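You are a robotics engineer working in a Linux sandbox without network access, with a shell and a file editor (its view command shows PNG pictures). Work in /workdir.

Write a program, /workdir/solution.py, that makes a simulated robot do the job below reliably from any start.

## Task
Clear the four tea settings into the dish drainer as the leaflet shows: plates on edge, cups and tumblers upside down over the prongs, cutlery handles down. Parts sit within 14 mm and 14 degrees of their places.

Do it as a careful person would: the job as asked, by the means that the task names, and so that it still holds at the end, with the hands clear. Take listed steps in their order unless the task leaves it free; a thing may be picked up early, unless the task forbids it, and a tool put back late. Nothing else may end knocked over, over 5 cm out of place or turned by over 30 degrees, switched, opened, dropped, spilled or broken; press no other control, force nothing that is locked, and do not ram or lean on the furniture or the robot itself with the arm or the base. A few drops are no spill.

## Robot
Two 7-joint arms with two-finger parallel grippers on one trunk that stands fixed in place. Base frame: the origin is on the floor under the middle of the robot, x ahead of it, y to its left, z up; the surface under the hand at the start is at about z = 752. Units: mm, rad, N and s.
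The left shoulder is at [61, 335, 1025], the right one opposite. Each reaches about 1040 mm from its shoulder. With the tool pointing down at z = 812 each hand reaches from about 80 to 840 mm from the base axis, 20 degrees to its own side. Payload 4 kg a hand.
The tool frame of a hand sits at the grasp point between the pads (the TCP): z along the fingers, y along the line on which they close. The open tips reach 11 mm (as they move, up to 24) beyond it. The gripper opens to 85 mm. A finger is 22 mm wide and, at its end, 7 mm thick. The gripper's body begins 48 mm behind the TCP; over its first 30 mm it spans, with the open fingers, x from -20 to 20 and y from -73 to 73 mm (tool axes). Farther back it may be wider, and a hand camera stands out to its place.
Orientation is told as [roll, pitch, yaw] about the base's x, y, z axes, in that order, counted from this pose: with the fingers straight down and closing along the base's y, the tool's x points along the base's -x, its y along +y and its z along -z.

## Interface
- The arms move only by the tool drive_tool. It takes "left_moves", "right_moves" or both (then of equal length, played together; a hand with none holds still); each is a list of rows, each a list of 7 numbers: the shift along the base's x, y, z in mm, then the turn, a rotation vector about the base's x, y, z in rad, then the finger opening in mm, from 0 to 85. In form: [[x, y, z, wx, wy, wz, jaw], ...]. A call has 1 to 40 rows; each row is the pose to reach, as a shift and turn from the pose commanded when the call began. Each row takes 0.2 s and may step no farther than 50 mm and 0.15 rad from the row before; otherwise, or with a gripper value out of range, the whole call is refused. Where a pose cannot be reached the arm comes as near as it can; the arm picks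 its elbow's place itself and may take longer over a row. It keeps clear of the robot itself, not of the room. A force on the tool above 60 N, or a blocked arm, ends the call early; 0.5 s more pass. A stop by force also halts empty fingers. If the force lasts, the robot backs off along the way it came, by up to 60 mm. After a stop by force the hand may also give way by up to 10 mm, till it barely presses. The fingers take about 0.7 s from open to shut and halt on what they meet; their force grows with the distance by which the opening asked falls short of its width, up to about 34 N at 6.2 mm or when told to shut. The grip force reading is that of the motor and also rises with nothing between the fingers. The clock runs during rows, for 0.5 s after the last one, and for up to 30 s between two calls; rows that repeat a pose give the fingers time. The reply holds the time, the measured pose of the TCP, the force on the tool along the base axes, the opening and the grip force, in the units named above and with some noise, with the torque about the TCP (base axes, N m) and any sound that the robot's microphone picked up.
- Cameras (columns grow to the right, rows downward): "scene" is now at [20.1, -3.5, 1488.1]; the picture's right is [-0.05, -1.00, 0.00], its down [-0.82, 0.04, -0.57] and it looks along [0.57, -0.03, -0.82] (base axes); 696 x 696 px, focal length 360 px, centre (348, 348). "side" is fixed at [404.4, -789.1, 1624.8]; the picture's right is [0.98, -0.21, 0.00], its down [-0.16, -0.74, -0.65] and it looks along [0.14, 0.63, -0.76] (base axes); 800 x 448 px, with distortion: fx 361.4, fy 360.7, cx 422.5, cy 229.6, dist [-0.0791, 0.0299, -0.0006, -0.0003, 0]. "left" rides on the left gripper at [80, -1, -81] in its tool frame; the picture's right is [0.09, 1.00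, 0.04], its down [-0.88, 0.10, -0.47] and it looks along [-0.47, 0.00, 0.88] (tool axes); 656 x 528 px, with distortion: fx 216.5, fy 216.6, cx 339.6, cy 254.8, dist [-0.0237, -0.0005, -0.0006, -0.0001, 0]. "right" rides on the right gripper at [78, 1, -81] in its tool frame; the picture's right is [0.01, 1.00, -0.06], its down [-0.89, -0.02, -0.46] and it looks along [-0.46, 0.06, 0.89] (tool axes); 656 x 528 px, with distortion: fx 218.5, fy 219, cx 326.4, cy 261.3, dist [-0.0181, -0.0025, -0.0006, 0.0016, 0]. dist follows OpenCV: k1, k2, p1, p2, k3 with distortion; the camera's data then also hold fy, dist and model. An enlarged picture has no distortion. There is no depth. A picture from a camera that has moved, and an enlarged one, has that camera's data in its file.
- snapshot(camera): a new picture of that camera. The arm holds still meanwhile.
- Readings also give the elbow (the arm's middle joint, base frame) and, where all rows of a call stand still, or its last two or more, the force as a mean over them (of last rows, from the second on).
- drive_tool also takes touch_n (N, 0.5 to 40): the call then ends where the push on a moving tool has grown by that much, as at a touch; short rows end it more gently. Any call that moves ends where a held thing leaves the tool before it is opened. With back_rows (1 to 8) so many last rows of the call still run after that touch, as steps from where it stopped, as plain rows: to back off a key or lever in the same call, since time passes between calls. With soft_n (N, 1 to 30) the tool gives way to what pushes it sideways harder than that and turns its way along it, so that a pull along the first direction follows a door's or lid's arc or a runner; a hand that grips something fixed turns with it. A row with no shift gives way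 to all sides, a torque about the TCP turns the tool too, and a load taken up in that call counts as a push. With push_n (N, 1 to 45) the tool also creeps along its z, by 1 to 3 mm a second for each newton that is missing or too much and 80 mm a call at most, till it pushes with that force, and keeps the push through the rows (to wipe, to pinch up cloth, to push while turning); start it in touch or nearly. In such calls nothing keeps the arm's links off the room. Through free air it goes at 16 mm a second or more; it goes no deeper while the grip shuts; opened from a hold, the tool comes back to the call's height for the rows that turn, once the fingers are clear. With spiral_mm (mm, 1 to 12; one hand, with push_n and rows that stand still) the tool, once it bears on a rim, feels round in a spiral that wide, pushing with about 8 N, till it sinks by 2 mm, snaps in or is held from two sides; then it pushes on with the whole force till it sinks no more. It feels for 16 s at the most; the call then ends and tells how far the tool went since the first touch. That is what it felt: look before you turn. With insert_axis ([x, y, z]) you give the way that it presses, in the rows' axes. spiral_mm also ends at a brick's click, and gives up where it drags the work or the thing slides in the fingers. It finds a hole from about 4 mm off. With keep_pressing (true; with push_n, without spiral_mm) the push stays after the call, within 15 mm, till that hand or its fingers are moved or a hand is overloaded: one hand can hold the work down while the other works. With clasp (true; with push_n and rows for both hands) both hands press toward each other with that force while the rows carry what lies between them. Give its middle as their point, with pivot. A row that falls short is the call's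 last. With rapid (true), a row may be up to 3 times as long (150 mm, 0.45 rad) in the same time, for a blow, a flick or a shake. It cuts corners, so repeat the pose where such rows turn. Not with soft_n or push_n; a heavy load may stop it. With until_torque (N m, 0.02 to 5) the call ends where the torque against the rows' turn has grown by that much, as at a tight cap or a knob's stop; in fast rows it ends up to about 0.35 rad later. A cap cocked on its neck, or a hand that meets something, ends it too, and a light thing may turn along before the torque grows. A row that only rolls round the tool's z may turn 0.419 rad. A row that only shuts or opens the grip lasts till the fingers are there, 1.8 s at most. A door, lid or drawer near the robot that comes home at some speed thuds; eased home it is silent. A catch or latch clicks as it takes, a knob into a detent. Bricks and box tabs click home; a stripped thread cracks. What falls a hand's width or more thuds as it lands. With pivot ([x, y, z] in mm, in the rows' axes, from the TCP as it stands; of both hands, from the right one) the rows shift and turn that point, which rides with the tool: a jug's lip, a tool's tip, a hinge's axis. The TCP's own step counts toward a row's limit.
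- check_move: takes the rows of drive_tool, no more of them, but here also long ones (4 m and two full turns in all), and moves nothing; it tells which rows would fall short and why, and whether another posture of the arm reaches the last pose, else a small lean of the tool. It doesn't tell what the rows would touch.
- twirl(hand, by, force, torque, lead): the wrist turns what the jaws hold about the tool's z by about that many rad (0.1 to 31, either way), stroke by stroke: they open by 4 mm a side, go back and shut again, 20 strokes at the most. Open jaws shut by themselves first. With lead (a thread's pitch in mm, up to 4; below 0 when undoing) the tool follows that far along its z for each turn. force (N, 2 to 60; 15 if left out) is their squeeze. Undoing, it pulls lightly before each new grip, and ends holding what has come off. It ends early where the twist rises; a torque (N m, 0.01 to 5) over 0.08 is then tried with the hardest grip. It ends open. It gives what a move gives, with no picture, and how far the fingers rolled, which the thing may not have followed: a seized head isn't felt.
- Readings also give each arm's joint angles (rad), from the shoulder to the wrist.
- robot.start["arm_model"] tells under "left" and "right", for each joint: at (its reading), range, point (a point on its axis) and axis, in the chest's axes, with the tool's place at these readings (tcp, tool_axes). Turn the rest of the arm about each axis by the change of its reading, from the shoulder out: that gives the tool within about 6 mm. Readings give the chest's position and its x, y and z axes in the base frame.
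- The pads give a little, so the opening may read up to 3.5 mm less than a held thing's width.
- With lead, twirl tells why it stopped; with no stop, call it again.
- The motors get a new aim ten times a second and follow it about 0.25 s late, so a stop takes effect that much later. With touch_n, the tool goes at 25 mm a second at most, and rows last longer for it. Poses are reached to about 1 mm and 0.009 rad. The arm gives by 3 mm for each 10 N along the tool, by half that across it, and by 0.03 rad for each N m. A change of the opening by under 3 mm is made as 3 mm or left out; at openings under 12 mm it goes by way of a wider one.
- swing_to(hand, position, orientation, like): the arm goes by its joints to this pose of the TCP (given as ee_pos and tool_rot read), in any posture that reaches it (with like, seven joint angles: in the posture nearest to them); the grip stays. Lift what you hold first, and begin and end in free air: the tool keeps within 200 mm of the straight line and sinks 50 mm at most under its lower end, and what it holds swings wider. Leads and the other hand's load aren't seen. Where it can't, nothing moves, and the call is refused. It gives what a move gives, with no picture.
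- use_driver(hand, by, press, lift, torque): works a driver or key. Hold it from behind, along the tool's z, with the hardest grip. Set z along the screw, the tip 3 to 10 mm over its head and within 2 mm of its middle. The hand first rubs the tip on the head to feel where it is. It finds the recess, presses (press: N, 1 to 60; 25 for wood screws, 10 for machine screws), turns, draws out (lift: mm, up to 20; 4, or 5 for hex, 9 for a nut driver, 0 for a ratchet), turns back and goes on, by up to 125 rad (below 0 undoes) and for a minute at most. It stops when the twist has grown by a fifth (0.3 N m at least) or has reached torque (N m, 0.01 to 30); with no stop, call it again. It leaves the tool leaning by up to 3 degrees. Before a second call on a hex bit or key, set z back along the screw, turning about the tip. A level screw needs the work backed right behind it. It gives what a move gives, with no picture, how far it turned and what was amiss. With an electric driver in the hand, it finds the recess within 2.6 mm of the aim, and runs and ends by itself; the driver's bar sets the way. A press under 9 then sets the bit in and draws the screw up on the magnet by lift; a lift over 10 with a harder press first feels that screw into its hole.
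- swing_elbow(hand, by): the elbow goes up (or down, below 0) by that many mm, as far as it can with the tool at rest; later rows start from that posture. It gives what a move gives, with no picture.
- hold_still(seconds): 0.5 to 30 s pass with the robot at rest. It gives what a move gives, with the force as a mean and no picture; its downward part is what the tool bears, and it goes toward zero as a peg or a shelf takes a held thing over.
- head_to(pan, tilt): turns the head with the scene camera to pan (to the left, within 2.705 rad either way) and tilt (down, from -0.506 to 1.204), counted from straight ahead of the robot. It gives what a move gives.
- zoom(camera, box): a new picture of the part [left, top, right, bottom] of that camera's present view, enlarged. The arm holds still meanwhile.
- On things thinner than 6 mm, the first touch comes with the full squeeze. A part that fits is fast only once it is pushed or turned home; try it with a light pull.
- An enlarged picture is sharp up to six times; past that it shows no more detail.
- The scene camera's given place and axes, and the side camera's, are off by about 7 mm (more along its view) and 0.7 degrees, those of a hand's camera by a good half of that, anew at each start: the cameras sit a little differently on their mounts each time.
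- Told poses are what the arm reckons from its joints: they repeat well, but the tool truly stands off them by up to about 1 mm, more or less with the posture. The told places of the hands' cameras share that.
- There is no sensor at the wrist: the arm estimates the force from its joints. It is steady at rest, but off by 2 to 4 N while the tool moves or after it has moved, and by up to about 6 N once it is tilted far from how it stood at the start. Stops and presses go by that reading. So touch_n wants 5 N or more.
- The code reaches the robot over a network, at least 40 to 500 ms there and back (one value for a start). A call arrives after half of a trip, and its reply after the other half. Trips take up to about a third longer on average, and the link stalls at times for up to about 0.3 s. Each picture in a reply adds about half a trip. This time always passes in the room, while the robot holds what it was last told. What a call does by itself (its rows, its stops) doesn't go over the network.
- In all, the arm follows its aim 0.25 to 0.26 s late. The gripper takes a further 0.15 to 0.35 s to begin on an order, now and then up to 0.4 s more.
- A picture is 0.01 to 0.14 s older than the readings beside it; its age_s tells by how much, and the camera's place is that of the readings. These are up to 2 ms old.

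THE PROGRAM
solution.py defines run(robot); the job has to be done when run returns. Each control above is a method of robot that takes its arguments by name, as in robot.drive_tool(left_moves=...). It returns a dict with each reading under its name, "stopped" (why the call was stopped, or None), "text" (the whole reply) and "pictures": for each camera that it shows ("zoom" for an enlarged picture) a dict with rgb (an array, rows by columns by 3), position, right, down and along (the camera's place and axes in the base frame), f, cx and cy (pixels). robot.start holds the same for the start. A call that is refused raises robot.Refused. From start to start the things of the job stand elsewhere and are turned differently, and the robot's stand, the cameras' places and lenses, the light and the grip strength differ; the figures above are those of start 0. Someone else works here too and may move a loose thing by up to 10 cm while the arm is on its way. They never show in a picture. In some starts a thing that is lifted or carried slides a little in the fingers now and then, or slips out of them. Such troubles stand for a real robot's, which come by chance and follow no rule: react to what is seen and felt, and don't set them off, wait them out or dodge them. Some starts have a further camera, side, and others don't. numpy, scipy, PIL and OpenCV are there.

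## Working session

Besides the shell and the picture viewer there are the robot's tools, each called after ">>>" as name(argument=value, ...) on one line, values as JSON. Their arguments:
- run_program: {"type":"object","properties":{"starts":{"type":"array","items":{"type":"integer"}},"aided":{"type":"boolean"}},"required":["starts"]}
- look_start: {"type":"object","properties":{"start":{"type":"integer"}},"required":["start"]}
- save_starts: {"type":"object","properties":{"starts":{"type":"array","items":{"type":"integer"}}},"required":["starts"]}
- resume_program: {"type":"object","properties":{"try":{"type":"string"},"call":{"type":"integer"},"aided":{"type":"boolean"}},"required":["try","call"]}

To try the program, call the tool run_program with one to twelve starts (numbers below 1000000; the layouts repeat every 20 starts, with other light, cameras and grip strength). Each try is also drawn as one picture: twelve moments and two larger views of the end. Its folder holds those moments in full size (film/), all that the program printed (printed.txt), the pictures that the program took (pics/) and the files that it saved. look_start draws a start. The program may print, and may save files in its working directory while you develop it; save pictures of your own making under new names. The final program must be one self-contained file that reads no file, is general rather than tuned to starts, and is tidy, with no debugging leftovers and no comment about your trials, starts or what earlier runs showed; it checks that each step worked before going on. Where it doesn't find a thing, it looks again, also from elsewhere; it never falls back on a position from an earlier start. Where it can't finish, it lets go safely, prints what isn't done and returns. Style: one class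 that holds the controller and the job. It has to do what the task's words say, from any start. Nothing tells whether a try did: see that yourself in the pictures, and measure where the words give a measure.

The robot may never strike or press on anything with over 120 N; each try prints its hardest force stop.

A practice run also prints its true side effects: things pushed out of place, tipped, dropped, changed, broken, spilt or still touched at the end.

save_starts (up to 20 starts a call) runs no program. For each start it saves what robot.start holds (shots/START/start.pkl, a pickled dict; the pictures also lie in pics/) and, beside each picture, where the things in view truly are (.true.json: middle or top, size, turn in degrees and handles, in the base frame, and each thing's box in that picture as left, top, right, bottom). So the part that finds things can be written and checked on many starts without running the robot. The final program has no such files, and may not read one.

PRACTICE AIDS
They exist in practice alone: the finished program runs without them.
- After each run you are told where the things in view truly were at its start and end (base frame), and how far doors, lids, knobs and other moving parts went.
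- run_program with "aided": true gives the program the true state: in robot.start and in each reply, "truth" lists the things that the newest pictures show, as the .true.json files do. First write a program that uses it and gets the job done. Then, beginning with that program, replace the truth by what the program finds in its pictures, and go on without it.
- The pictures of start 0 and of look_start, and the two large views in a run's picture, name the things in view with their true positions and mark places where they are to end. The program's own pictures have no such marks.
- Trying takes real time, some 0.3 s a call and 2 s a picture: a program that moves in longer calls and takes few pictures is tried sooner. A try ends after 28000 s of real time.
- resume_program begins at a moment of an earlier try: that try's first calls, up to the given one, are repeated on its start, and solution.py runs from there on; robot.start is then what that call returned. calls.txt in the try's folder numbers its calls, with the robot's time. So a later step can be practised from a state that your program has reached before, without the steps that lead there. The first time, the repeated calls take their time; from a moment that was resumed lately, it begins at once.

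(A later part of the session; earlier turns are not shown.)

```bash
cd /workdir; cat src/f_handle.py
```

```text
    # ------------------------------------------------------------- grips and places

    @cache
    def grips(self, kind):
        """The ways to hold a thing: the tool's pose in the thing's frame, the width, the opening and a cost."""
        s, grips = self.scale, []

        def add(style, tips, z, y, width, jaw, cost, **more):
            for flip in (1, -1):
                tool = pose(np.array(tips) - self.tip(width) * z, axes(z, flip * np.cross(y, z)))
                grips.append(Record(style=style, tool=tool, width=width, jaw=jaw, cost=cost, **more))

        if kind in CUTLERY:
            end, width, _ = s * CUTLERY[kind].max(0)
            for roll, tilt, at, depth, jaw in product(range(0, 360, 90), (0, -12, 12, -24, 24),
                                                      (-12, -3, -21, 6, -33, -45), (10, 7.5, 5, 2, -1), (19, 14)):
                _, y, z = (turn(EX, roll * DEG) @ turn(EY, tilt * DEG) @ DOWN).T
                tips = (at, 0, np.interp(at, *CUTLERY[kind].T[::2])) + (depth + 0.5) * z
                add("handle" if depth > 6 else "shallow", tips, z, y, 4 if roll % 180 else 6, jaw,
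                    abs(tilt) / 20 + abs(at + 12) / 15 + (10 - depth) / 3 + (19 - jaw) / 8)
            for roll in range(-60, 61, 20) if kind == "spoon" else ():
                add("bowl", (end - 30, 0, 0), -EX, turn(EX, roll * DEG) @ EZ, 8, 22 + abs(roll) / 6, 3 + abs(roll) / 60)
            for tilt in (0, -15, 15, -30, 30):
                z = turn(EY, tilt * DEG) @ -EX
                for jaw in (44, 2 * width + 10):
                    add("head", (end - 21, 0, -2 if kind == "fork" else 2.5) + 9 * z, z, EY, 2 * width, jaw,
                        abs(tilt) / 15 + (44 - jaw) / 10)
        elif kind in VESSELS:
            (mouth, height), foot = s * np.array(ROUND[kind].mouth), s * ROUND[kind].foot[0]
            ends = (("mouth", height - 13, mouth + 0.3, 0), ("foot", 15, foot + 1.3, 180))
            for (style, level, radius, flip), spin, tilt in product(ends, range(0, 180, 15), range(-90, 91, 15)):
                y = heading(spin * DEG)
                z = turn(y, (flip + tilt) * DEG) @ -EZ
                if (kind == "tumbler" or 45 <= spin <= 135) and (style == "mouth" or abs(tilt) <= 45):
                    for play, depth in ((20, 10), (20, 5), (12, 10), (7, 5)):
                        add(style, level * EZ + depth * z, z, y, 2 * radius, 2 * radius + play,
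                            min((tilt / 25) ** 2, 3) + (20 - play) / 8 + (10 - depth) / 3)
        else:
            for spin in np.arange(0, 360, 10) * DEG:
                out = heading(spin)
                y, z = self.brim_axes(out, BRIM_SLOPE)
                add("brim", self.pinch_point(out) + self.tip(4) * z, z, y, 4, 18, 0.0)
                for tilt, jaw in ((45 * DEG, 22), (60 * DEG, 22), (72 * DEG, 34), (84 * DEG, 34)):
                    y, z = self.brim_axes(out, tilt)
                    depth = (15.5 - 10 * np.cos(tilt)) / np.sin(tilt) + self.tip(4) - self.tip(jaw)
                    add("rim", s * (74.7 * out + 17 * EZ) - (jaw / 2 - 2) * y + depth * z, z, y, 4, jaw,
                        (tilt / DEG - 52) ** 2 / 500, out=out, tilt=tilt)
        return grips

    @staticmethod
    def brim_axes(out, tilt):
        """For fingers that come at a plate's rim at this tilt: the way to the lower one and the way they point."""
        return np.sin(tilt) * out - np.cos(tilt) * EZ, -np.cos(tilt) * out - np.sin(tilt) * EZ

    def pinch_point(self, out, short=0.0):
        """Where the TCP is on a plate whose brim lies flat between the pads."""
        y, z = self.brim_axes(out, BRIM_SLOPE)
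        return 9.3 * EZ + 13.1 * y - (self.scale * 74.7 + 13.3 + short) * z

    def places(self, kind, spins=(0,)):
        """The poses in which a thing is to end, for each of its four places and each turn about its axis."""
        s = self.scale
        if kind in CUTLERY:
            spots = [(u - OFFSET_IN_HOLE, HOLE_V[kind], HOLE_FLOOR + CUTLERY[kind][-1, 0]) for u in HOLE_U]
            rotation = axes(-EX, EZ)
        elif kind == "plate":
            spots, rotation = [(u - 9.3, SLOT_V, SLOT_Z) for u in SLOT_U], axes(EX, EZ)
        else:
            spots, rotation = [(PRONG_U[kind], v, RACK_FLOOR + ROUND[kind].mouth[1]) for v in PRONG_V], axes(-EZ, EX)
        return self.rack @ pose(s * np.array(spots)[:, None], rotation @ turn(EZ, spins))

    def free_places(self, kind):
        return sorted({0, 1, 2, 3} - {thing.place for thing in self.things if thing.kind == kind})

    def free_place(self, hand, kind):
        """The place to fill next: holes from the hand's own side, slots from the left, prongs from the far end."""
        return self.free_places(kind)[-1 if hand == "right" and kind in CUTLERY else 0]

    def placing_ways(self, hand, thing, grip, width, least=2.0):
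        """The ways down to the next free place for a thing held like this, and their costs."""
        kind = thing.kind
        spins = np.arange(0, 360, 10) * DEG if kind in ("plate", "tumbler") else np.zeros(1)
        tools = self.places(kind, spins)[self.free_place(hand, kind)] @ inverse(grip)
        depth = self.scale * (HOLE_TOP - HOLE_FLOOR if kind in CUTLERY else 78 if kind == "plate"
                              else PRONG_TOP[kind] - RACK_FLOOR)
        ways = np.stack([moved(tools, height * EZ) for height in (depth + (85 if kind not in VESSELS else 60), depth + 12, 0)], 1)
        gaps = self.hand_gap(hand, tools, width + 9, self.solids(thing))
        lean = np.arccos(np.clip(-tools[:, 2, 2], -1, 1))
        costs = np.maximum(0, 10 - gaps) / 3 + 2 * lean ** 2
        return ways, np.where((gaps > least) & (lean < 55 * DEG), costs, np.inf)

    # ------------------------------------------------------------------ picking up

    def plan_pick(self, hand, thing):
        grips = self.grips(thing.kind)
        grips = [grip for grip in grips if (thing.pose @ grip.tool)[2, 2] < -0.6
                 and (grip.style != "rim" or thing.pose[2, 2] > 0.8)]
        if not grips:
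            return None
        tools = thing.pose @ np.array([grip.tool for grip in grips])
        near = tools @ pose((0, 0, -42 if thing.kind in VESSELS else -26))
        costs = [grip.cost for grip in grips] + 4 * (1 + tools[:, 2, 2]) * (thing.kind != "plate")
        jaws, solids = np.array([grip.jaw for grip in grips]), self.solids(thing)
        support = [solid for solid in solids if self.gap(thing.pose[None, :3, 3], 0, [solid]) < 1]
        others = [solid for solid in solids if not any(solid is part for part in support)]
        for jaw in set(jaws):
            same = jaws == jaw
            gaps = np.minimum(*(self.hand_gap(hand, poses[same], jaw, others) for poses in (tools, near)))
            touching = (gaps < 1) | (self.hand_gap(hand, tools[same], jaw, support) < 0)
            wanted = 1 if thing.kind in CUTLERY else 14
            costs[same] += np.where(touching, np.inf, np.maximum(0, wanted - gaps) / 3)
        if thing.kind == "cup":
            placing = self.placing_ways(hand, thing, inverse(tools) @ thing.pose, grips[0].width)[1]
            costs += np.minimum(placing, 6) * [grip.style == "foot" for grip in grips]
        lifted = moved(tools, np.array([self.lift(thing, grip)[-1] for grip in grips]))
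        plan = self.choose(hand, np.stack([moved(near, 55 * EZ), near, tools, lifted], 1), costs)
        if plan:
            plan.grip = grips[plan.index]
        return plan

    def pick(self, thing):
        """Picks a thing up and returns the hand that holds it."""
        hand = thing.picker or self.nearer_hand(self.middle(thing))
        for again in (False, True):
            plan = required(self.plan_pick(hand, thing) or self.plan_pick(OTHER[hand], thing),
                            f"no hand gets at a {thing.kind}")
            hand = plan.hand
            change = difference(self.aim[hand], plan.way[0])
            if not again or length(change[:3]) > 25 or length(change[3:]) > 0.3:
                self.empty(hand)
                self.travel(plan)
                self.drive(hand, self.aim[hand])
                self.check_place(hand, thing)
        grip = plan.grip
        self.log("pick", hand, grip.style, "cost %.1f" % plan.cost, "z", plan.way[2][:3, 2], "jaw %.0f" % grip.jaw, plan.q)  # DEBUG
        self.grip(hand, grip.jaw, rest=0)
        self.drive(hand, thing.pose @ grip.tool @ inverse(plan.way[2]) @ plan.way[1], stride=25, rest=1)
        self.check_place(hand, thing)
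        target = thing.pose @ grip.tool
        if length(target[:3, 3] - plan.way[2][:3, 3]) > 12 or not self.descend(hand, target):
            self.drive(hand, *plan.way[1::-1])
            raise RuntimeError(f"the fingers did not get round a {thing.kind}")
        if grip.style == "shallow":
            self.drive(hand, moved(target, -7 * EZ), stride=2, touch_n=7)
            self.drive(hand, moved(self.tool(hand), 0.7 * EZ))
        width = self.grip(hand, 0)
        self.log("gripped %.1f" % width, "want %.1f" % grip.width, self.state[hand + "_force"])  # DEBUG
        if width < grip.width - 4 or width < 2 or (grip.style != "rim" and width > grip.width + 4):
            self.grip(hand, grip.jaw)
            self.drive(hand, *plan.way[1::-1])
            raise RuntimeError(f"the grip missed a {thing.kind}")
        tool = self.aim[hand]
        rising = moved(tool, np.array(self.lift(thing, grip)))
        thing.grip = self.pinched(grip) if grip.style in ("rim", "bowl") else inverse(tool) @ thing.pose
        thing.width, thing.place, self.held[hand] = grip.width, None, thing
        self.drive(hand, *rising[:-1], stride=12)
        self.drive(hand, rising[-1], stride=30)
        return hand

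    def check_place(self, hand, thing):
        """Looks at a thing that the hand is about to take, and at its neighbours."""
        known = [other for other in self.things if other.pose is not None]
        cameras = [hand] + ["scene"] * self.is_in_drainer(thing)
        self.review([self.look(camera, self.middle(thing), 130 if thing.kind == "plate" else 90)
                     for camera in cameras], thing)
        for other in known:
            if other.pose is None:
                raise RuntimeError(f"a {other.kind} is no longer where it was")

    def descend(self, hand, *targets):
        """Goes gently through poses; tells whether the tool got to the last one before it touched anything."""
        self.drive(hand, *targets, stride=5, touch_n=8)
        return length(self.tool(hand)[:3, 3] - targets[-1][:3, 3]) < 2.8

    @staticmethod
    def lift(thing, grip):
        """The shifts that lift a thing; a lying plate first rises about its far side till it is between the pads."""
        shifts = [4 * EZ]
        if grip.style == "rim":
            shifts = [125 * (np.sin(a) * EZ + (np.cos(a) - 1) * thing.pose[:3, :3] @ grip.out)
                      for a in np.linspace(0, grip.tilt - 20 * DEG, 5)[1:]]
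        return shifts + [shifts[-1] + 12 * EZ, shifts[-1] + 95 * EZ]

    def pinched(self, grip):
        """The pose in the tool frame into which the pads turn a plate by its rim or a spoon by its bowl."""
        if grip.style == "bowl":
            return inverse(pose(grip.tool[:3, 3], axes(-EX, grip.tool[1, 0] * EY)))
        z = self.brim_axes(grip.out, BRIM_SLOPE)[1]
        return inverse(pose(self.pinch_point(grip.out, -10 * (grip.tilt > 80 * DEG)), axes(z, grip.tool[:3, 0])))

    def look_at(self, thing, *cameras):
        return [self.look(camera, self.middle(thing), 70 if thing.kind in VESSELS else 100) for camera in cameras]

    def check_grip(self, hand, *cameras):
        """Looks at a held thing and corrects how it sits in the fingers; a large turn spoils the plan made for it."""
        thing = self.held[hand]
        self.drive(hand, self.aim[hand])
        kind, expected = thing.kind, thing.pose
        pads = self.tool(hand) @ pose((0, 0, self.tip(thing.width) - 9))
        changes = product(range(-10, 11, 5), [0], range(-8, 13, 4), (-0.08, 0, 0.08), np.arange(-14, 15) * 5 * DEG, [0])
        slid = pads @ nudged(np.eye(4), np.array(list(changes))) @ inverse(pads) @ expected
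        turns, trust = (0.016, 0.06, 0.015), MARGIN
        if thing.last is not None and kind != "plate":
            slid = self.rolled(kind, slid[:, None], np.arange(0, 360, 30 if kind in CUTLERY else 180) * DEG)
            turns, trust = (0.06, 0.06, 0.06), 0.04
        self.refit(self.look_at(thing, *cameras, "scene"), thing,
                   self.freedom(kind, expected, (2.5, 0.6, 2.5), turns, pads), slid, trust)
        thing.pose = self.nearest_twin(kind, thing.pose, expected)
        thing.grip = inverse(self.tool(hand)) @ thing.pose
        required(length(difference(expected, thing.pose)[3:]) < 15 * DEG, f"a {kind} has turned in the fingers")

    # ---------------------------------------------------------------- handing over

    def receiving_grips(self, giver):
        """Up to three grips for the other hand that keep clear of the giver, each with its plan for the place."""
        thing, taker = self.held[giver], OTHER[giver]
        balls = self.hand_balls(giver, thing.width + 14)
        giving = carry(inverse(thing.grip), balls[:, :3])
        clear, offers, chosen = [], [], []
        for grip in self.grips(thing.kind):
            if grip.style in ("head", "foot") and grip.jaw > grip.width + 15:
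                own = self.hand_balls(taker, grip.jaw)
                apart = length(carry(grip.tool, own[:, :3])[:, None] - giving, axis=2) - own[:, 3:] - balls[:, 3]
                if apart.min() > 3:
                    clear.append(Record(**dict(vars(grip), cost=grip.cost + max(0, 16 - apart.min()) / 6)))
        clear = sorted(clear, key=lambda grip: grip.cost)[:160]
        for grip in clear:
            ways, costs = self.placing_ways(taker, thing, inverse(grip.tool), grip.width)
            offers += [(grip, way, cost + grip.cost) for way, cost in zip(ways, costs) if np.isfinite(cost)]
        while offers and len(chosen) < 3:
            grips, ways, costs = zip(*offers)
            plan = self.choose(taker, ways, costs, effort=0.0)
            if not plan:
                break
            chosen.append((grips[plan.index], plan))
            offers = [offer for offer in offers if offer[0] is not grips[plan.index]]
        return chosen or [(grip, Record(cost=0.0, q=self.joints(taker))) for grip in clear[:3]]

    def meeting_at(self, spot, giver, grip, placing):
        """The best way for both hands to meet over a spot, as low as they can, with the taker in this grip."""
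        thing, taker = self.held[giver], OTHER[giver]
        giving, back = inverse(thing.grip), pose((0, 0, -70))
        tools = {giver: np.array([giving, giving @ back]), taker: np.array([grip.tool @ back, grip.tool])}
        across = SIDE[giver] * (grip.tool[:3, 2] - giving[:3, 2])
        centre = pose(self.scale * middle_of(thing.kind), axes(across, giving[:3, 1]))
        yaw, tilt, roll = np.transpose(list(product((0, -25 * SIDE[giver]), (0, -25, 25), range(0, 360, 30)))) * DEG
        poses = pose(spot + 150 * EZ, turn(EZ, yaw) @ turn(EX, tilt) @ turn(EY, roll) @ axes(EY, EX)) @ inverse(centre)
        solids, low = self.solids(), np.ones(len(poses), bool)
        for rise in (0, 40, 40, 35, 35):
            poses[low, 2, 3] += rise
            gaps = [self.hand_gap(hand, poses[low, None] @ tools[hand], 70, solids).min(1) for hand in HANDS]
            low[low] = np.min(gaps + [self.gap(poses[low, None, :3, 3], 60, solids)], 0) < 35
        poses, postures = poses[~low], {}
        sideways = np.abs((poses @ giving)[:, :3, 1] @ unit(spot + 200 * EZ - self.lens["scene"]["position"]))
        costs = placing.cost + (poses[:, 2, 3] - spot[2] - 150) / 70
        costs += 8 * np.maximum(0, 0.5 - sideways) * (thing.kind in CUTLERY)
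        for hand in HANDS:
            postures[hand], more = self.best_postures(hand, poses[:, None] @ tools[hand], 1.0)
            costs += more
        costs += 0.6 * np.abs(postures[taker] - placing.q).max(1)
        costs += np.where(self.gap_between_arms(giver, postures[giver], postures[taker], 45) < 60, np.inf, 0)
        return [Record(cost=costs[k], grip=grip,
                       plans={hand: Record(hand=hand, way=poses[k] @ tools[hand], q=postures[hand][k]) for hand in HANDS})
                for k in np.argsort(costs)[:1] if np.isfinite(costs[k])]

    def plan_meeting(self, giver):
        """Plans a hand-over, beside the drainer if that can be: what falls between its pegs can't be got out."""
        offers, meetings = self.receiving_grips(giver), []
        for order, (u, v) in enumerate(((335, 30), (320, -60), (250, -60), (0, -60))):
            spot = carry(self.rack, (-SIDE[giver] * u, v, 0))
            meetings += [meeting for offer in offers for meeting in self.meeting_at(spot, giver, *offer)]
            if any(meeting.cost < 7 + 2 * order for meeting in meetings):
                break
        if not meetings:
            raise RuntimeError(f"a {self.held[giver].kind} can't be passed to the other hand")
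        return min(meetings, key=lambda meeting: meeting.cost + self.variety * self.random.random())

    def hand_over(self, giver):
        """Passes the held thing to the other hand, which takes it by the end that is to be on top."""
        thing, taker = self.held[giver], OTHER[giver]
        meeting = self.plan_meeting(giver)
        grip = meeting.grip
        self.log("meet cost %.1f" % meeting.cost, carry(inverse(self.rack), meeting.plans[taker].way[1][:3, 3]).round(), meeting.plans[giver].q, meeting.plans[taker].q)  # DEBUG
        self.empty(taker)
        self.travel(meeting.plans[giver])
        self.travel(meeting.plans[taker], alone=True)
        self.drive(taker, self.aim[taker])
        self.check_grip(giver, giver, taker)
        target = self.nearest_twin(thing.kind, thing.pose, meeting.plans[taker].way[1] @ inverse(grip.tool)) @ grip.tool
        self.drive(taker, target @ pose((0, 0, -36)), jaw=grip.jaw, stride=12)
        reached = self.descend(taker, target)
        width = self.grip(taker, 0) if reached else 0
        self.log("taken %.1f" % width, "want %.1f" % grip.width, self.state[taker + "_force"], self.state[giver + "_force"])  # DEBUG
        if abs(width - grip.width) > 4:
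            self.grip(taker, grip.jaw)
            self.drive(taker, meeting.plans[taker].way[0])
            raise RuntimeError(f"the {taker} hand did not get hold of a {thing.kind}")
        self.held[giver], self.held[taker] = None, thing
        thing.grip, thing.width, thing.last = inverse(self.tool(taker)) @ thing.pose, grip.width, None
        self.grip(giver, self.opening(giver) + 14)
        self.drive(giver, self.aim[giver] @ pose((0, 0, -70)), stride=25)
        return taker

    @staticmethod
    def nearest_twin(kind, frame, other):
        """A thing's pose; for one that is round all over, turned about its axis to be nearest to another."""
        return pose(frame[:3, 3], axes(frame[:3, 2], other[:3, 0])) if kind in ("plate", "tumbler") else frame
```

```bash
cd /workdir; cat src/g_place.py; cat dev/debug.py; cat build.sh
```

```text
    # --------------------------------------------------------------------- placing

    def plan_place(self, hand):
        thing = self.held[hand]
        return self.choose(hand, *self.placing_ways(hand, thing, thing.grip, thing.width, least=-1.0))

    def way_in(self, kind, goal, height):
        """The poses by which a thing goes from this height down into its place."""
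        above, right = moved(goal, height * EZ), self.rack[:3, 0]
        if kind in VESSELS:
            return np.array([above, goal])
        if kind == "plate":
            return moved(above, np.array([-3 * right, -3 * right - 24 * EZ, -32 * EZ, (2 - height) * EZ]))
        # Cutlery ends leaning on the hole's rim already, so that it does not topple and roll when let go.
        end = self.scale * CUTLERY[kind][0]
        rim = pose((end[0] + self.scale * (HOLE_TOP - HOLE_FLOOR)) * EX)
        leaning = rim @ pose(self.scale * PLAY_IN_HOLE[kind] * EZ, turn(EY, -LEAN_IN_HOLE)) @ inverse(rim)
        over_hole = carry(above, (end[0], 0, -OFFSET_IN_HOLE)) - carry(above @ leaning, end)
        return np.array([moved(above @ leaning, over_hole), goal @ leaning])

    def set_down(self, hand, *way, doubt=6.0):
        """Lowers the held thing through poses, creeps on till it rests, and takes the push off it."""
        if self.descend(hand, *way[:-1], moved(way[-1], doubt * EZ)):
            self.drive(hand, moved(way[-1], -(doubt + 2) * EZ), stride=1, touch_n=6)
        self.log("touched", self.tool(hand)[2, 3] - way[-1][2, 3], self.state[hand + "_force"])  # DEBUG
        self.drive(hand, moved(self.tool(hand), 0.5 * EZ))

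    def place(self, hand, plan):
        """Lowers the held thing into its place, lets go and looks how it sits."""
        thing = self.held[hand]
        kind, goal = thing.kind, plan.way[2] @ thing.grip
        self.log("place", hand, self.free_place(hand, kind), "cost %.1f" % plan.cost, "z", plan.way[2][:3, 2], plan.q)  # DEBUG
        self.travel(plan)
        self.drive(hand, plan.way[1], stride=25)
        try:
            self.check_grip(hand, hand)
            self.check_drainer(hand)
            way = self.way_in(kind, goal, plan.way[1][2, 3] - plan.way[2][2, 3]) @ inverse(thing.grip)
            self.drive(hand, way[0])
            self.set_down(hand, *way[1:])
            self.log("seated at %.1f" % (thing.pose[2, 3] - goal[2, 3]), self.state[hand + "_force"])  # DEBUG
            if thing.pose[2, 3] - goal[2, 3] > 14:
                self.drive(hand, way[0], stride=25)
                raise RuntimeError(f"a {kind} did not go down into its place")
        except RuntimeError:
            self.drive(hand, moved(self.aim[hand], 70 * EZ), stride=25)
            raise
        thing.place = self.free_place(hand, kind)
        self.let_go(hand)
        if kind in ROUND:
            thing.pose = goal
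        self.check_seat(hand, thing)

    def let_go(self, hand):
        self.held[hand] = None
        self.grip(hand, self.opening(hand) + 9)
        self.drive(hand, self.aim[hand] @ pose((0, 0, -35)), stride=18)
        self.drive(hand, moved(self.aim[hand], 45 * EZ))

    def is_seated(self, thing, place, lenience=1.0):
        goal = self.places(thing.kind)[place, 0]
        shift = self.middle(thing) - carry(goal, self.scale * middle_of(thing.kind))
        twist = difference(self.nearest_twin(thing.kind, goal, thing.pose), thing.pose)[3:]
        length(shift) < 40 and self.log("SEAT", thing.kind, place, shift @ self.rack[:3, :3], twist @ self.rack[:3, :3] / DEG)  # DEBUG
        trust = (1, 1, ROLL_TRUST.get(thing.kind, 1))
        return max(length(shift) / SEATED_MM, length(twist * trust) / SEATED_RAD) < lenience

    def loose_poses(self, thing):
        """Rough poses that a thing may have taken in its place."""
        if thing.kind in CUTLERY:
            tries = product([0], (-6, 0, 6), (-9, -3, 3), np.arange(0, 360, 20) * DEG, *[np.arange(-3, 4) / 10] * 2)
            tries = np.array(list(tries))
            spun = nudged(pose(rotation=turn(EX, tries[:, 3])), tries * [1, 1, 1, 0, 1, 1])
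            return self.places(thing.kind)[thing.place, 0] @ spun
        centre = pose(self.scale * middle_of(thing.kind))
        play = (-14, -7, 0, 7, 14)
        shifts = ([0], [0], play) if thing.kind == "plate" else (play, play, [0])
        tries = np.array(list(product(*shifts, *[np.arange(-3, 4) * 0.08] * 2, [0])))
        return thing.pose @ centre @ nudged(np.eye(4), tries) @ inverse(centre)

    def check_seat(self, hand, thing, lenience=1.0):
        """Measures how a thing sits in its place, from more sides if in doubt; one that sits badly is to do again."""
        views = []
        for sight in ((0.0, 0.2), *SIGHTS[1:]):
            views.append(self.look_from_above(hand, self.middle(thing) + 20 * EZ, 240, 100, sight))
            views += self.look_at(thing, "scene")
            freedom = self.freedom(thing.kind, thing.pose, (3, 3, 1), (0.04, 0.04, 0.1 * (thing.kind in CUTLERY)))
            seen = self.refit(views, thing, freedom, self.loose_poses(thing))
            if seen and self.is_seated(thing, thing.place, lenience):
                return
        thing.place = None
        if not seen:
            self.forget(thing)
        raise RuntimeError(f"a {thing.kind} does not sit in its place")

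    def plan_rest(self, hand, picker):
        """Plans to set the held thing on a free spot of the table near the picker, as level as the grip allows."""
        thing, solids = self.held[hand], self.solids()
        spots = carry(self.rack, list(product(range(-440, 441, 20), range(-100, 161, 20), [0])))
        room = self.gap(spots[:, None] + 15 * EZ, 0, solids[1:])
        fitness = (np.minimum(room, 75 if thing.kind in VESSELS else 95) / 5
                   - length(spots - self.arm[picker].points[0], axis=1) / 200)
        chosen = []
        for k in np.argsort(-fitness):
            if room[k] > 30 and len(chosen) < 8 and all(length(spots[k] - spots[j]) > 70 for j in chosen):
                chosen.append(k)
        hinge, balls = thing.grip[1, :3], self.load_balls(thing)
        ways, costs = [], []
        for flip, tilt, spin in product((0, 180)[:1 + (thing.kind != "plate")], range(-90, 91, 10), range(0, 360, 30)):
            rotation = turn(EZ, spin * DEG) @ turn(EX, flip * DEG) @ turn(hinge, tilt * DEG)
            tool = pose(rotation=rotation) @ inverse(thing.grip)
            points = carry(tool, balls[:, :3])
            tools = moved(tool, spots[chosen] - np.r_[points.mean(0)[:2], (points[:, 2] - balls[:, 3]).min()])
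            ways += list(moved(tools[:, None], np.outer((90, 8, -9), EZ)))
            costs += list(abs(tilt) / (1 if thing.kind in VESSELS else 4) + flip / 90 - fitness[chosen])
        free = self.hand_gap(hand, np.array(ways)[:, 1], thing.width + 9, solids) > 12
        return self.choose(hand, ways, np.where(free, costs, np.inf))

    def put_down(self, hand):
        """Sets the held thing on the table, to be taken afresh so that the other hand comes to place it."""
        thing = self.held[hand]
        picker = hand if thing.kind in CUTLERY else OTHER[hand]
        plan = required(self.plan_rest(hand, picker), f"there is no room to put a {thing.kind} down")
        self.log("put down", hand, thing.kind, carry(inverse(self.rack), plan.way[2][:3, 3]), (plan.way[2] @ thing.grip)[2, :3])  # DEBUG
        self.travel(plan)
        self.drive(hand, plan.way[1], stride=25)
        self.set_down(hand, plan.way[2], doubt=12)
        self.forget(thing)
        thing.picker = picker
        self.let_go(hand)

    def empty(self, hand):
        """Makes sure that the hand holds nothing, and lets its next move open it."""
        if self.held[hand]:
            self.put_down(hand)
        self.jaw[hand] = 85.0

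    # --------------------------------------------------------------------- the job

    def holder(self, thing):
        return next((hand for hand in HANDS if self.held[hand] is thing), None)

    def is_covered(self, plate):
        return any(thing.kind in CUTLERY and self.is_waiting(thing)
                   and length(self.middle(thing) - self.middle(plate)) < 80 for thing in self.things)

    def stow(self, thing):
        """Takes a thing to its place, by way of the other hand if need be."""
        if thing.kind == "plate" and self.is_covered(thing):
            raise RuntimeError("cutlery still lies on a plate")
        for place in self.free_places(thing.kind):
            if not self.holder(thing) and self.is_seated(thing, place, 0.8):
                thing.place = place
                return
        hand = self.holder(thing) or self.pick(thing)
        plan = self.plan_place(hand)
        if not plan:
            hand = self.hand_over(hand)
            plan = self.plan_place(hand)
        if not plan:
            self.put_down(hand)
            raise RuntimeError(f"the {hand} hand does not reach the place for a {thing.kind}")
        self.place(hand, plan)

    def attempt(self, action, *arguments):
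        """Does an action and tells whether it worked."""
        try:
            action(*arguments)
        except (RuntimeError, self.robot.Refused) as trouble:
            print("Trouble:", trouble)
            self.log("TROUBLE", trouble); self.trouble(trouble)  # DEBUG
            return False
        return True

    def next_thing(self, kinds):
        """What to see to next: a held thing, a lost one, one that lies in the drainer, then the others in turn."""
        def rank(thing):
            if self.holder(thing) or thing.pose is None:
                return (-2 if self.holder(thing) else -1,)
            return not self.is_in_drainer(thing), thing.tries // 3, KINDS.index(thing.kind), thing.pose[1, 3] < 0, thing.pose[0, 3]

        return min((thing for thing in self.things if thing.place is None and thing.tries < TRIES
                    and (thing.kind in kinds or thing.pose is None)), key=rank, default=None)

    def stow_all(self, kinds):
        """Stows all things of these kinds; one that keeps failing in the hand is put down and taken afresh."""
        failures = 0
        while thing := self.next_thing(kinds):
            self.log("=====", thing.kind, thing.tries)  # DEBUG
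            self.variety = np.clip(thing.tries / 2 - 0.5, 0, 2.5)
            worked = self.attempt(self.search if thing.pose is None else self.stow, thing)
            thing.tries += not worked
            failures = failures + 1 if self.holder(thing) else 0
            if failures > 2 or (failures and thing.tries >= TRIES):
                self.attempt(self.put_down, self.holder(thing))

    def inspect(self, kinds, lenience):
        """Looks again at the stowed things of these kinds; those that have left their places are to do again."""
        hand = "right" if kinds[-1] in VESSELS else "left"
        stowed = [thing for thing in self.things if thing.kind in kinds and thing.place is not None]
        self.log("===== inspect")  # DEBUG
        self.attempt(self.park, OTHER[hand])
        for thing in sorted(stowed, key=lambda thing: (thing.kind, thing.place)):
            self.attempt(self.check_seat, hand, thing, lenience)

    def clear_table(self):
        """Takes the leaflet's steps in turn, and at last looks whether the cutlery has been shaken."""
        if any(self.attempt(self.take_bearings) for _ in range(3)):
            for kinds, lenience in zip(LEAFLET_STEPS + LEAFLET_STEPS[:1], (1.0, 1.0, 1.0, 1.3)):
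                self.stow_all(kinds)
                self.inspect(kinds, lenience)
                self.stow_all(kinds)
        self.finish()

    def finish(self):
        """Empties the hands, takes them clear and tells what is not done."""
        for hand in self.inner_first():
            any(self.attempt(self.empty, hand) for _ in range(3))
            self.attempt(self.park, hand)
        undone = [thing.kind for thing in self.things if thing.place is None]
        print("Not in the drainer: " + ", ".join(undone) if undone else "All four settings are in the drainer.")

    def log(self, *words):
        if not hasattr(self, "logfile"):
            self.logfile = open("log.txt", "w"); np.set_printoptions(precision=1, suppress=True, linewidth=200)
        print("%4.0f" % self.state["clock"], *words, file=self.logfile, flush=True)

    def true_pose(self, kind, near):
        best = None
        for t in getattr(self, "seen", []):
            if kind in t["name"]:
                d = length(np.array(t["centre"]) - near)
                if d < 60 and (best is None or d < best[0]): best = (d, t)

    def report(self, what, thing, score, *more):
        c = carry(thing.pose, self.scale * (middle_of(thing.kind) + [10.2 * (thing.kind == "cup"), 0, 1.1 * (thing.kind == "plate")]))
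        t = self.true_pose(thing.kind, c)
        tilt = np.arccos(np.clip(thing.pose[2, 2], -1, 1)) / DEG
        yaw = np.arctan2(thing.pose[1, 0], thing.pose[0, 0]) / DEG
        self.log("  v%d" % getattr(self, "nview", 0), what, thing.kind, "%.2f" % score, c.round(), "y%.0f t%.0f" % (yaw, tilt),
                 *(("| err", c - t["centre"], "y%.0f t%s" % (t["yaw"], t.get("tilt", 0)), {k: v for k, v in t.items() if k not in ("name", "centre", "size", "yaw", "tilt", "box", "foot_top_z", "handles")} or "", unit(np.array(t["centre"]) - t["handles"][0]) / DEG - thing.pose[:3, 0] / DEG if thing.kind in CUTLERY and "handles" in t else "") if t else ()), *more)

    def keep_view(self, camera, picture):
        import pickle
        self.nview = getattr(self, "nview", 0) + 1
        with open("views.pkl", "ab") as f:
            pickle.dump(dict(n=self.nview, camera=camera, picture={k: v for k, v in picture.items() if k != "rgb"}, truth=self.seen,
                             state={k: v for k, v in self.state.items() if k not in ("pictures", "truth", "text", "arm_model")},
                             things=self.things, held=self.held, rack=self.rack, scale=self.scale, table=self.table, grey=self.grey,
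                             err=self.camera_error, furniture=self.furniture, mount=self.mount), f)

    def trouble(self, trouble):
        if self.state["clock"] > getattr(self, "limit", 3300): raise ValueError("practice time is up")


_print = print
def print(*a, **k):
    if not a or str(a[0]) != "Trouble:": _print(*a, **k)


def run(robot):
    import traceback
    if robot.start["clock"] > 1:
        import pickle, glob
        d = Dishwasher.__new__(Dishwasher)
        vars(d).update(pickle.load(open(min(glob.glob("/workdir/dev/res/*.pkl"), key=lambda p: abs(float(p.split("/")[-1][:-4]) - robot.start["clock"])), "rb")))
        d.robot, d.state = robot, dict(robot.start)
        d.aim = {h: d.tool(h) for h in HANDS}; d.jaw = {h: 0.0 if d.held[h] else min(85.0, max(0.0, d.opening(h))) for h in HANDS}
        d.first_survey.rgb = d.first_survey.rgb.astype(np.float32); d.first_survey.clear = d.first_survey.clear * np.float32(1e4)
        d.take_bearings = lambda: None
        if any(t.tries == 99 for t in d.things): d.inspect = lambda *a: None; d.limit = d.state["clock"] + 450
    else:
        d = Dishwasher(robot)
    try:
        d.clear_table()
    except Exception:
        d.log(traceback.format_exc()); print(traceback.format_exc()[-600:])
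cd /workdir; cat src/[a-y]_*.py dev/debug.py > solution.py; python3 -c "import solution"
```

```bash
cd /workdir; cat src/b_arm.py
```

```text
    # ------------------------------------------------------------------ kinematics

    def tool(self, hand):
        rotation = Rotation.from_euler("xyz", self.state[hand + "_tool_rot"]).as_matrix()
        return pose(self.state[hand + "_ee_pos"], rotation @ DOWN)

    def joints(self, hand):
        return np.array(self.state[hand + "_joint angles"])

    def opening(self, hand):
        return self.state[hand + "_opening"]

    def read_arm(self, hand):
        model = self.robot.start["arm_model"][hand]
        chest = pose(self.state["chest position"], np.transpose(self.state["chest axes"]))
        tool = pose(model["tcp"], Rotation.from_matrix(np.transpose(model["tool_axes"])).as_matrix())
        low, high = np.transpose(model["range"])
        return Record(at=np.array(model["at"]), low=low, high=high, points=carry(chest, model["point"]),
                      axes=unit(model["axis"]) @ chest[:3, :3].T, tool=chest @ tool)

    def forward(self, hand, q):
        """Joint points, joint axes and tool poses for rows of joint angles."""
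        arm = self.arm[hand]
        chain = np.tile(np.eye(4), (len(q), 1, 1))
        link = chain.copy()
        points, directions = [], []
        for point, axis, angle in zip(arm.points, arm.axes, (q - arm.at).T):
            points.append(carry(chain, point))
            directions.append(chain[:, :3, :3] @ axis)
            link[:, :3, :3] = turn(axis, angle)
            link[:, :3, 3] = point - link[:, :3, :3] @ point
            chain = chain @ link
        return np.stack(points, 1), np.stack(directions, 1), chain @ arm.tool

    def solve(self, hand, q, targets, rounds=6, oriented=True):
        """The joint angles near q that reach the targets, and the room left to the joints' ends."""
        q = np.array(q)
        for remaining in range(rounds, -1, -1):
            points, directions, tools = self.forward(hand, q)
            offset = targets[:, :3, :3] @ np.swapaxes(tools[:, :3, :3], 1, 2)
            twist = (offset - np.swapaxes(offset, 1, 2))[:, (2, 0, 1), (1, 2, 0)] / 2
            error = np.concatenate([(targets[:, :3, 3] - tools[:, :3, 3]) / 400, twist * oriented], 1)
            if not remaining:
                break
            levers = np.cross(directions, tools[:, None, :3, 3] - points)
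            rates = np.concatenate([levers / 400, directions * oriented], 2)
            normal = np.swapaxes(rates, 1, 2) @ rates + 2e-4 * np.eye(6)
            step = (rates @ np.linalg.solve(normal, error[..., None]))[..., 0]
            q += step / np.maximum(1, np.abs(step).max(1, keepdims=True) / 0.4)
        arm = self.arm[hand]
        room = np.minimum(q - arm.low - [0, 0, 0, 0.2, 0, 0, 0], arm.high - q).min(1)
        return q, np.where(length(error, axis=1) < 2e-3, room, -1.0)

    def postures(self, hand, targets):
        """Arm postures for each target, over elbow places and both bends of the wrist."""
        arm, side = self.arm[hand], SIDE[hand]
        shoulder = np.r_[arm.points[0, :2], arm.points[1, 2]]
        upper, lower = length(arm.points[3] - arm.points[1]), length(arm.points[5] - arm.points[3])
        wrists = targets[:, :3, 3] - length(arm.tool[:3, 3] - arm.points[5]) * targets[:, :3, 2] - shoulder
        span = length(wrists, axis=1)
        within = np.flatnonzero((span > 250) & (span < upper + lower - 3))
        index, swivel, bend = (a.ravel() for a in np.meshgrid(within, (-0.7, -0.3, 0.1, 0.45, 0.8, 1.15), (1, -1)))
        if not len(index):
            return index, np.zeros((0, 7))
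        wrist, span = wrists[index], span[index, None]
        outward = side * unit(np.cross(EZ, wrist))
        upward = side * np.cross(unit(wrist), outward)
        along = (upper ** 2 - lower ** 2 + span ** 2) / (2 * span)
        bulge = np.cos(swivel)[:, None] * upward + np.sin(swivel)[:, None] * outward
        elbow = along * unit(wrist) + np.sqrt(upper ** 2 - along ** 2) * bulge
        frame, angles = np.tile(np.eye(3), (len(index), 1, 1)), []
        for direction, sign in ((unit(elbow), 1), (unit(wrist - elbow), 1), (targets[index, :3, 2], bend)):
            x, y, z = np.einsum("nij,ni->jn", frame, direction)
            angles += [np.arctan2(sign * y, sign * x), sign * np.arccos(np.clip(z, -1, 1))]
            frame = frame @ turn(EZ, angles[-2]) @ turn(EY, angles[-1])
        x, y, _ = np.einsum("nij,ni->jn", frame, -targets[index, :3, 0])
        seeds = np.stack(angles + [np.arctan2(y, x)], 1) * [-side, 1, side, 1, side, 1, side]
        q, room = self.solve(hand, seeds, targets[index], 4)
        good = room > 0.08
        return index[good], q[good]

    # ------------------------------------------------------------------- clearance

    @staticmethod
    def tip(opening):
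        """How far the finger tips reach beyond the TCP at this opening."""
        return np.sqrt(57.5 ** 2 - (opening / 2 - 5.7) ** 2) - 33.0

    def hand_balls(self, hand, opening):
        """Balls (x, y, z, radius) in the tool frame that cover the gripper and the wrist."""
        half, tip = opening / 2, self.tip(opening)
        crank = 0.8 * (1 - opening / 85) - 0.12
        knuckle = np.array([28 + 31.7 * np.cos(crank), -83.5 + 31.7 * np.sin(crank)])
        joint = np.array([half + 22, tip - 51])
        finger = [(7.5, half + 4, tip - 4, 4), (2.5, half + 4, tip - 4, 4)]
        finger += [(4.5, half + 7, tip - back, 7.5) for back in (13, 23, 33)]
        finger += [(11, half + 9, tip - 45, 9), (11, (half + 22) / 2, (tip - 122) / 2, 9)]
        finger += [(5, *(joint + part * (knuckle - joint)), 10) for part in (0, 0.33, 0.67, 1)]
        balls = [(a * x, b * y, z, r) for x, y, z, r in finger for a in (-1, 1) for b in (-1, 1)]
        balls += [(0, -14, -72, 26), (0, 14, -72, 26), (0, 0, -103, 42), (0, 0, -135, 44), (-35, 0, -110, 22)]
        balls += [(55, y, -152, 22) for y in (-30, 0, 30)]
        balls += [(0, 0, z, 47) for z in (-175, -215, -260, -309)]
        balls.append((*carry(self.mount[hand], (0, 0, -12)), 30))
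        return np.array(balls)

    def arm_balls(self, hand, q):
        """Middles of the balls of 55 mm radius that cover the upper arm and the forearm."""
        points = self.forward(hand, q)[0]
        parts = np.linspace(0.2, 1, 5)[None, :, None]
        return np.concatenate([points[:, [a]] + parts * (points[:, [b]] - points[:, [a]])
                               for a, b in ((1, 3), (3, 5))], 1)

    @staticmethod
    def box(frame, low, high):
        low, high = np.asarray(low, float), np.asarray(high, float)
        return Record(into=inverse(frame @ pose((low + high) / 2)), half=(high - low) / 2)

    @staticmethod
    def ring(frame, inner, outer, low, high):
        return Record(into=inverse(frame @ pose((0, 0, (low + high) / 2))), radius=(inner + outer) / 2,
                      half=np.array([outer - inner, high - low]) / 2)

    @staticmethod
    def gap(points, radii, solids):
        """The least distance between each row of balls and the solids."""
        least = np.full(points.shape[:-2], 200.0)
        for solid in solids:
            local = points @ solid.into[:3, :3].T + solid.into[:3, 3]
            if len(solid.half) == 2:
                local = np.stack([np.hypot(local[..., 0], local[..., 1]) - solid.radius, local[..., 2]], -1)
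            outside = length(np.maximum(np.abs(local) - solid.half, 0), axis=-1)
            least = np.minimum(least, (outside - radii).min(-1))
        return least

    def hand_gap(self, hand, poses, opening, solids):
        balls = self.hand_balls(hand, opening)
        return self.gap(carry(poses, balls[:, :3]), balls[:, 3], solids)

    def solids_of(self, kind, frame):
        if kind == "plate":
            rings, boxes = [(0, 44, 0, 6), (44, 51, 3, 11), (51, 58, 8, 15), (58, 74.7, 13, 18)], []
        elif kind in VESSELS:
            rings = [(0, ROUND[kind].mouth[0] - 0.5, 0, ROUND[kind].mouth[1])]
            boxes = [((20, -3.5, 12), (45, 3.5, 46))] * (kind == "cup")
        else:
            edge = edge_of(kind)
            parts = [np.r_[edge[k:k + 4], edge[k:k + 4] * [1, -1, 1]] for k in range(0, len(edge) - 1, 3)]
            rings, boxes = [], [(part.min(0) - EZ, part.max(0) + EZ) for part in parts]
        return ([self.ring(frame, *self.scale * np.array(ring)) for ring in rings]
                + [self.box(frame, *self.scale * np.array(box)) for box in boxes])

    def rack_solids(self):
        s = self.scale
        boxes = [((-210, -143, 0), (210, 143, RACK_FLOOR)), BLOCK]
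        boxes += [((-190, v - 2.5, 0), (-15, v + 2.5, PEG_TOP)) for v in (26.6, 80)]
        boxes += [((-210, v - 2.5, 0), (-4, v + 2.5, 31)) for v in (10.6, 95.6)]
        boxes += [((-210, v - 3, 0), (210, v + 3, 34)) for v in (-140, 140)]
        boxes += [((u - 3, -143, 0), (u + 3, 143, 34)) for u in (-207, 207)]
        boxes += [((u - 2, v - 2, 0), (u + 2, v + 2, PRONG_TOP[kind])) for kind, u in PRONG_U.items() for v in PRONG_V]
        return [self.box(self.rack, s * np.array(low), s * np.array(high)) for low, high in boxes]

    def solids(self, *without):
        """The table, then all that stands on it, but for the given things and those in the hands."""
        skipped = [id(thing) for thing in (*without, *self.held.values())]
        solids = [self.box(np.eye(4), (-300, -1500, 0), (2500, 1500, self.table))] + self.furniture
        solids += [] if self.rack is None else self.rack_solids()
        for thing in self.things:
            if id(thing) not in skipped and thing.pose is not None:
                solids += self.solids_of(thing.kind, thing.pose)
        return solids

    def body_balls(self, hand, q, loaded=True):
        """Middles and radii of the balls that cover an arm with its hand and load, for rows of joint angles."""
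        balls = self.hand_balls(hand, self.opening(hand))
        if loaded and self.held[hand]:
            balls = np.r_[balls, self.load_balls(self.held[hand])]
        links = self.arm_balls(hand, q)
        points = np.concatenate([carry(self.forward(hand, q)[2], balls[:, :3]), links], 1)
        return points, np.r_[balls[:, 3], np.full(links.shape[1], 55.0)]

    def load_balls(self, thing):
        if thing.kind == "plate":
            balls = [(*(58 * heading(a) + 10 * EZ), 18) for a in np.arange(12) * 30 * DEG] + [(0, 0, 10, 25)]
        elif thing.kind in VESSELS:
            balls = [(0, 0, z, 31) for z in (18, ROUND[thing.kind].mouth[1] - 18)] + [(30, 0, 28, 18)]
        else:
            balls = [(x, 0, 0, 12) for x in range(-60, 61, 20)]
        balls = self.scale * np.array(balls, float)
        return np.c_[carry(thing.grip, balls[:, :3]), balls[:, 3]]

    def gap_between_arms(self, hand, q, other_q=None, thinnest=8):
        """The distance between the arms with their loads; the robot wants its thick links farther apart."""
        other_q = self.joints(OTHER[hand])[None] if other_q is None else other_q
        (points, radii), (others, other_radii) = (
            (points[:, radii > thinnest], (radii + 22 * (radii > 45))[radii > thinnest])
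            for points, radii in (self.body_balls(hand, q), self.body_balls(OTHER[hand], other_q)))
        apart = length(points[:, :, None] - others[:, None], axis=-1)
        return (apart - radii[:, None] - other_radii).min((1, 2))

    def path_gaps(self, hand, path):
        """The clearance of an arm with its load at each step of a path of joint angles."""
        return np.minimum(self.gap(*self.body_balls(hand, path), self.solids()), self.gap_between_arms(hand, path))

    # -------------------------------------------------------------------- planning

    def strain(self, hand, first, ways):
        """How awkward it is to go each way (a row of poses) from each first posture."""
        q, room, bend, stride = first, np.inf, np.inf, 0.0
        for step in range(ways.shape[1]):
            following, left = self.solve(hand, q, ways[:, step], 6 if step else 1)
            stride = np.maximum(stride, np.abs(following - q).max(1))
            q, room = following, np.minimum(room, left)
            bend = np.minimum(bend, q[:, 5] * np.sign(first[:, 5]))
        gap = self.gap(self.arm_balls(hand, q)[:, :-1], 55.0, self.solids())
        strain = (0.8 * (first[:, 5] < 0) + 12 * np.maximum(0, 0.35 - room) + 6 * np.maximum(0, 0.4 - bend)
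                  + 3 * np.maximum(0, 0.3 - first[:, 1]) + 0.5 * np.maximum(0, np.abs(first[:, 2] + 0.5) - 0.5))
        return np.where((room < 0.08) | (gap < 15) | (bend < 0.1) | (stride > 1.2), np.inf, strain)

    def best_postures(self, hand, ways, effort):
        """For each way its best first posture and the cost of taking that up."""
        index, first = self.postures(hand, ways[:, 0])
        costs, best = np.full(len(ways), np.inf), np.zeros((len(ways), 7))
        if len(index):
            change = np.abs(first - self.joints(hand))
            cost = effort * (0.5 * change.max(1) + 0.1 * change.sum(1)) + self.strain(hand, first, ways[index])
            for k in np.argsort(-cost):
                costs[index[k]], best[index[k]] = cost[k], first[k]
        return best, costs

    def choose(self, hand, ways, costs=0.0, effort=1.0, batch=80):
        """A plan for the cheapest of the ways that the arm can go, or None."""
        ways, costs = np.asarray(ways), costs + self.variety * self.random.random(len(ways))
        order = [k for k in np.argsort(costs, kind="stable") if np.isfinite(costs[k])]
        found = None
        for begin in range(0, len(order), batch):
            part = order[begin:begin + batch]
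            if found and found.cost < costs[part[0]] + 0.5:
                break
            q, extra = self.best_postures(hand, ways[part], effort)
            total = extra + costs[part]
            k = int(np.argmin(total))
            if total[k] < (found.cost if found else np.inf):
                found = Record(hand=hand, index=part[k], way=ways[part[k]], q=q[k], cost=total[k])
        return found

    # ---------------------------------------------------------------------- moving

    @staticmethod
    def steps(start, targets, stride, twist):
        """Poses from start through the targets, no farther apart than stride and twist."""
        poses = []
        for target in targets:
            change = difference(start, target)
            count = int(max(1, np.ceil(length(change[:3]) / stride), np.ceil(length(change[3:]) / twist)))
            poses += [nudged(start, change * k / count) for k in range(1, count + 1)]
            start = target
        return poses

    def note(self, hand, reply, target):
        """Takes in the reply to a move and tells whether the tool got to its target."""
        self.state.update(reply)
        error = difference(self.tool(hand), target)
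        arrived = not reply["stopped"] and length(error[:3]) < 6 and length(error[3:]) < 0.05
        self.aim[hand] = target if arrived else self.tool(hand)
        if not arrived or "sound" in reply["text"]: self.log("   short:", hand, reply["stopped"], error.round(2), self.joints(hand), [l for l in reply["text"].split("\n") if not l.startswith(("left_", "right_", "chest", "head"))])  # DEBUG
        if "left the tool" in (reply["stopped"] or ""):
            self.state.update(self.robot.hold_still(seconds=2.0))
        self.check_hold()
        return arrived

    def check_hold(self):
        """Moves the held things along with the hands, and gives up one on which the fingers have shut."""
        for hand, thing in self.held.items():
            if thing:
                thing.pose = self.tool(hand) @ thing.grip
                if self.opening(hand) < max(1.0, thing.width - 12):
                    self.held[hand] = None
                    self.forget(thing)
                    raise RuntimeError(f"a {thing.kind} slipped out of the {hand} hand")

    def drive(self, hand, *targets, jaw=None, stride=STRIDE, twist=TWIST, rest=0, **options):
        """Moves the tool in straight lines through the targets; tells whether it got there."""
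        if jaw is not None:
            self.jaw[hand] = float(np.clip(jaw, 0, 85))
        poses = self.steps(self.aim[hand], targets, stride, twist) + [targets[-1]] * rest
        for begin in range(0, len(poses), 40):
            part = poses[begin:begin + 40]
            rows = [difference(self.aim[hand], step).tolist() + [self.jaw[hand]] for step in part]
            if not self.note(hand, self.robot.drive_tool(**{hand + "_moves": rows}, **options), part[-1]):
                return False
        return True

    def grip(self, hand, *openings, rest=1):
        """Takes the fingers through these openings and returns the one that they end at."""
        openings = [float(np.clip(opening, 0, 85)) for opening in openings]
        self.jaw[hand] = openings[-1]
        rows = [[0.0] * 6 + [opening] for opening in openings + openings[-1:] * rest]
        self.note(hand, self.robot.drive_tool(**{hand + "_moves": rows}), self.aim[hand])
        return self.opening(hand)

    def swing(self, hand, q):
        target = self.forward(hand, q[None])[2][0]
        rotation = target[:3, :3] @ DOWN
        yaw = np.arctan2(rotation[1, 0], rotation[0, 0])
        rest = turn(EZ, -yaw) @ rotation
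        angles = [np.arctan2(-rest[1, 2], rest[1, 1]), np.arctan2(-rest[2, 0], rest[0, 0]), yaw]
        reply = self.robot.swing_to(hand=hand, position=target[:3, 3].tolist(),
                                    orientation=[float(a) for a in angles], like=q.tolist())
        return self.note(hand, reply, target)

    def follow(self, hand, poses):
        """The joint angles with which the arm would follow these poses, or None where it could not."""
        path = [self.joints(hand)]
        for step in poses:
            q, room = self.solve(hand, path[-1][None], step[None], 3)
            if room[0] < 0.05 or np.abs(q[0] - path[-1]).max() > 0.4:
                return None
            path.append(q[0])

    def is_clear(self, hand, path, wanted):
        """Whether a path keeps the wanted clearance, or near its ends at least the one that they have."""
        gaps = self.path_gaps(hand, path)
        gone = np.r_[0, np.cumsum(np.abs(np.diff(path, axis=0)).max(1))]
        needed = np.minimum(gaps[0] - 2 + 25 * gone, gaps[-1] - 2 + 25 * (gone[-1] - gone))
        return bool(np.all(gaps >= np.minimum(needed, wanted)))

    @staticmethod
    def blend(start, end):
        return np.linspace(start, end, int(np.abs(end - start).max() / 0.07) + 4)

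    def paths(self, hand, goal):
        """Paths of joint angles to a posture, first with the TCP on a straight line, then on higher arches."""
        plain = self.blend(self.joints(hand), goal)
        tools = self.forward(hand, plain)[2]
        part = np.linspace(0, 1, len(plain))[:, None]
        line = tools[0, :3, 3] + part * (tools[-1, :3, 3] - tools[0, :3, 3])
        arch = np.minimum(1, 3.5 * np.minimum(part, 1 - part))
        inward = np.r_[480, SIDE[hand] * 330, 0] - line.mean(0) * [1, 1, 0]
        for bulge in [h * EZ for h in (0, 50, 110)] + [h * EZ + inward for h in (60, 140, 240)]:
            tools[:, :3, 3] = line + arch * bulge
            path, room = self.solve(hand, plain, tools, 8, oriented=False)
            if room[1:-1].min() > min(0.03, room[0] - 0.03):
                yield path
        yield plain

    def can_swing(self, hand, start, end, wanted):
        path = self.blend(start, end)
        points = self.forward(hand, path)[2][:, :3, 3]
        line = np.linspace(points[0], points[-1], len(points))
        return (length(points - line, axis=1).max() < 120 and points[:, 2].min() > line[:, 2].min() - 30
                and self.is_clear(hand, path, wanted))

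    def driven_way(self, plan, path, wanted):
        """Poses along a path by which the arm can be driven into a posture fit for the plan, or None."""
        hand = plan.hand
        tools = self.forward(hand, path)[2]
        marks = [self.aim[hand]]
        for here, following in zip(tools[1:], tools[2:]):
            change = difference(marks[-1], following)
            if length(change[:3]) > STRIDE or length(change[3:]) > TWIST:
                marks.append(here)
        marks = marks[1:] + [plan.way[0]]
        driven = self.follow(hand, self.steps(self.aim[hand], marks, STRIDE, TWIST))
        if driven is None or np.abs(driven[:, 5]).min() < 0.25 or np.abs(driven[-1] - plan.q).max() > 0.9:
            return None
        reached, planned = self.strain(hand, np.array([driven[-1], plan.q]), np.array([plan.way] * 2))
        return marks if reached < planned + 0.4 and self.is_clear(hand, driven, wanted) else None

    def swing_along(self, hand, path, wanted):
        at, last = 0, len(path) - 1
        farthest = last
        while at < last:
            ahead = range(farthest, at, -3)
            to = next((k for k in ahead if self.can_swing(hand, path[at], path[k], wanted - 5)), ahead[-1])
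            try:
                if not self.swing(hand, path[to]):
                    return False
                at, farthest = to, last
            except self.robot.Refused:
                if to - at < 2:
                    return False
                farthest = (at + to) // 2
        return True

    def make_room(self, plan):
        """Takes the other arm as far aside as a plan needs."""
        hand = plan.hand
        passing = next(self.paths(hand, plan.q))
        gaps, aside = self.gap_between_arms(hand, passing), None
        for place in PARKING:
            if gaps[-1] < 80 or gaps.min() < min(45, gaps[0] - 5):
                aside = self.plan_parking(OTHER[hand], place)
                gaps = self.gap_between_arms(hand, passing, aside.q[None])
        if aside:
            self.travel(aside, alone=True)

    def travel(self, plan, alone=False):
        """Takes the arm through free air to the beginning of a planned way; the other arm makes room."""
        hand, blocked = plan.hand, 0
        if not alone:
            self.make_room(plan)
        for wanted in (30, 30, 15, 8):
            paths = islice(self.paths(hand, plan.q), 2 * blocked, None)
            path = next((path for path in paths if self.is_clear(hand, path, wanted)), None)
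            if path is not None:
                marks = self.driven_way(plan, path, wanted)
                if self.drive(hand, *marks) if marks else self.swing_along(hand, path, wanted):
                    return
                blocked += 1
        raise RuntimeError(f"the {hand} arm finds no free way")

    def plan_parking(self, hand, place):
        position = (place[0], SIDE[hand] * place[1], self.table + 270)
        ways = pose(position, turn(EZ, np.arange(0, 360, 20) * DEG) @ DOWN)[:, None]
        return required(self.choose(hand, ways), f"the {hand} arm can't get out of the way")

    def park(self, hand):
        """Takes the hand up and out to its own side."""
        self.travel(self.plan_parking(hand, PARKING[0]))

    def inner_first(self):
        return sorted(HANDS, key=lambda hand: SIDE[hand] * self.aim[hand][1, 3])
```

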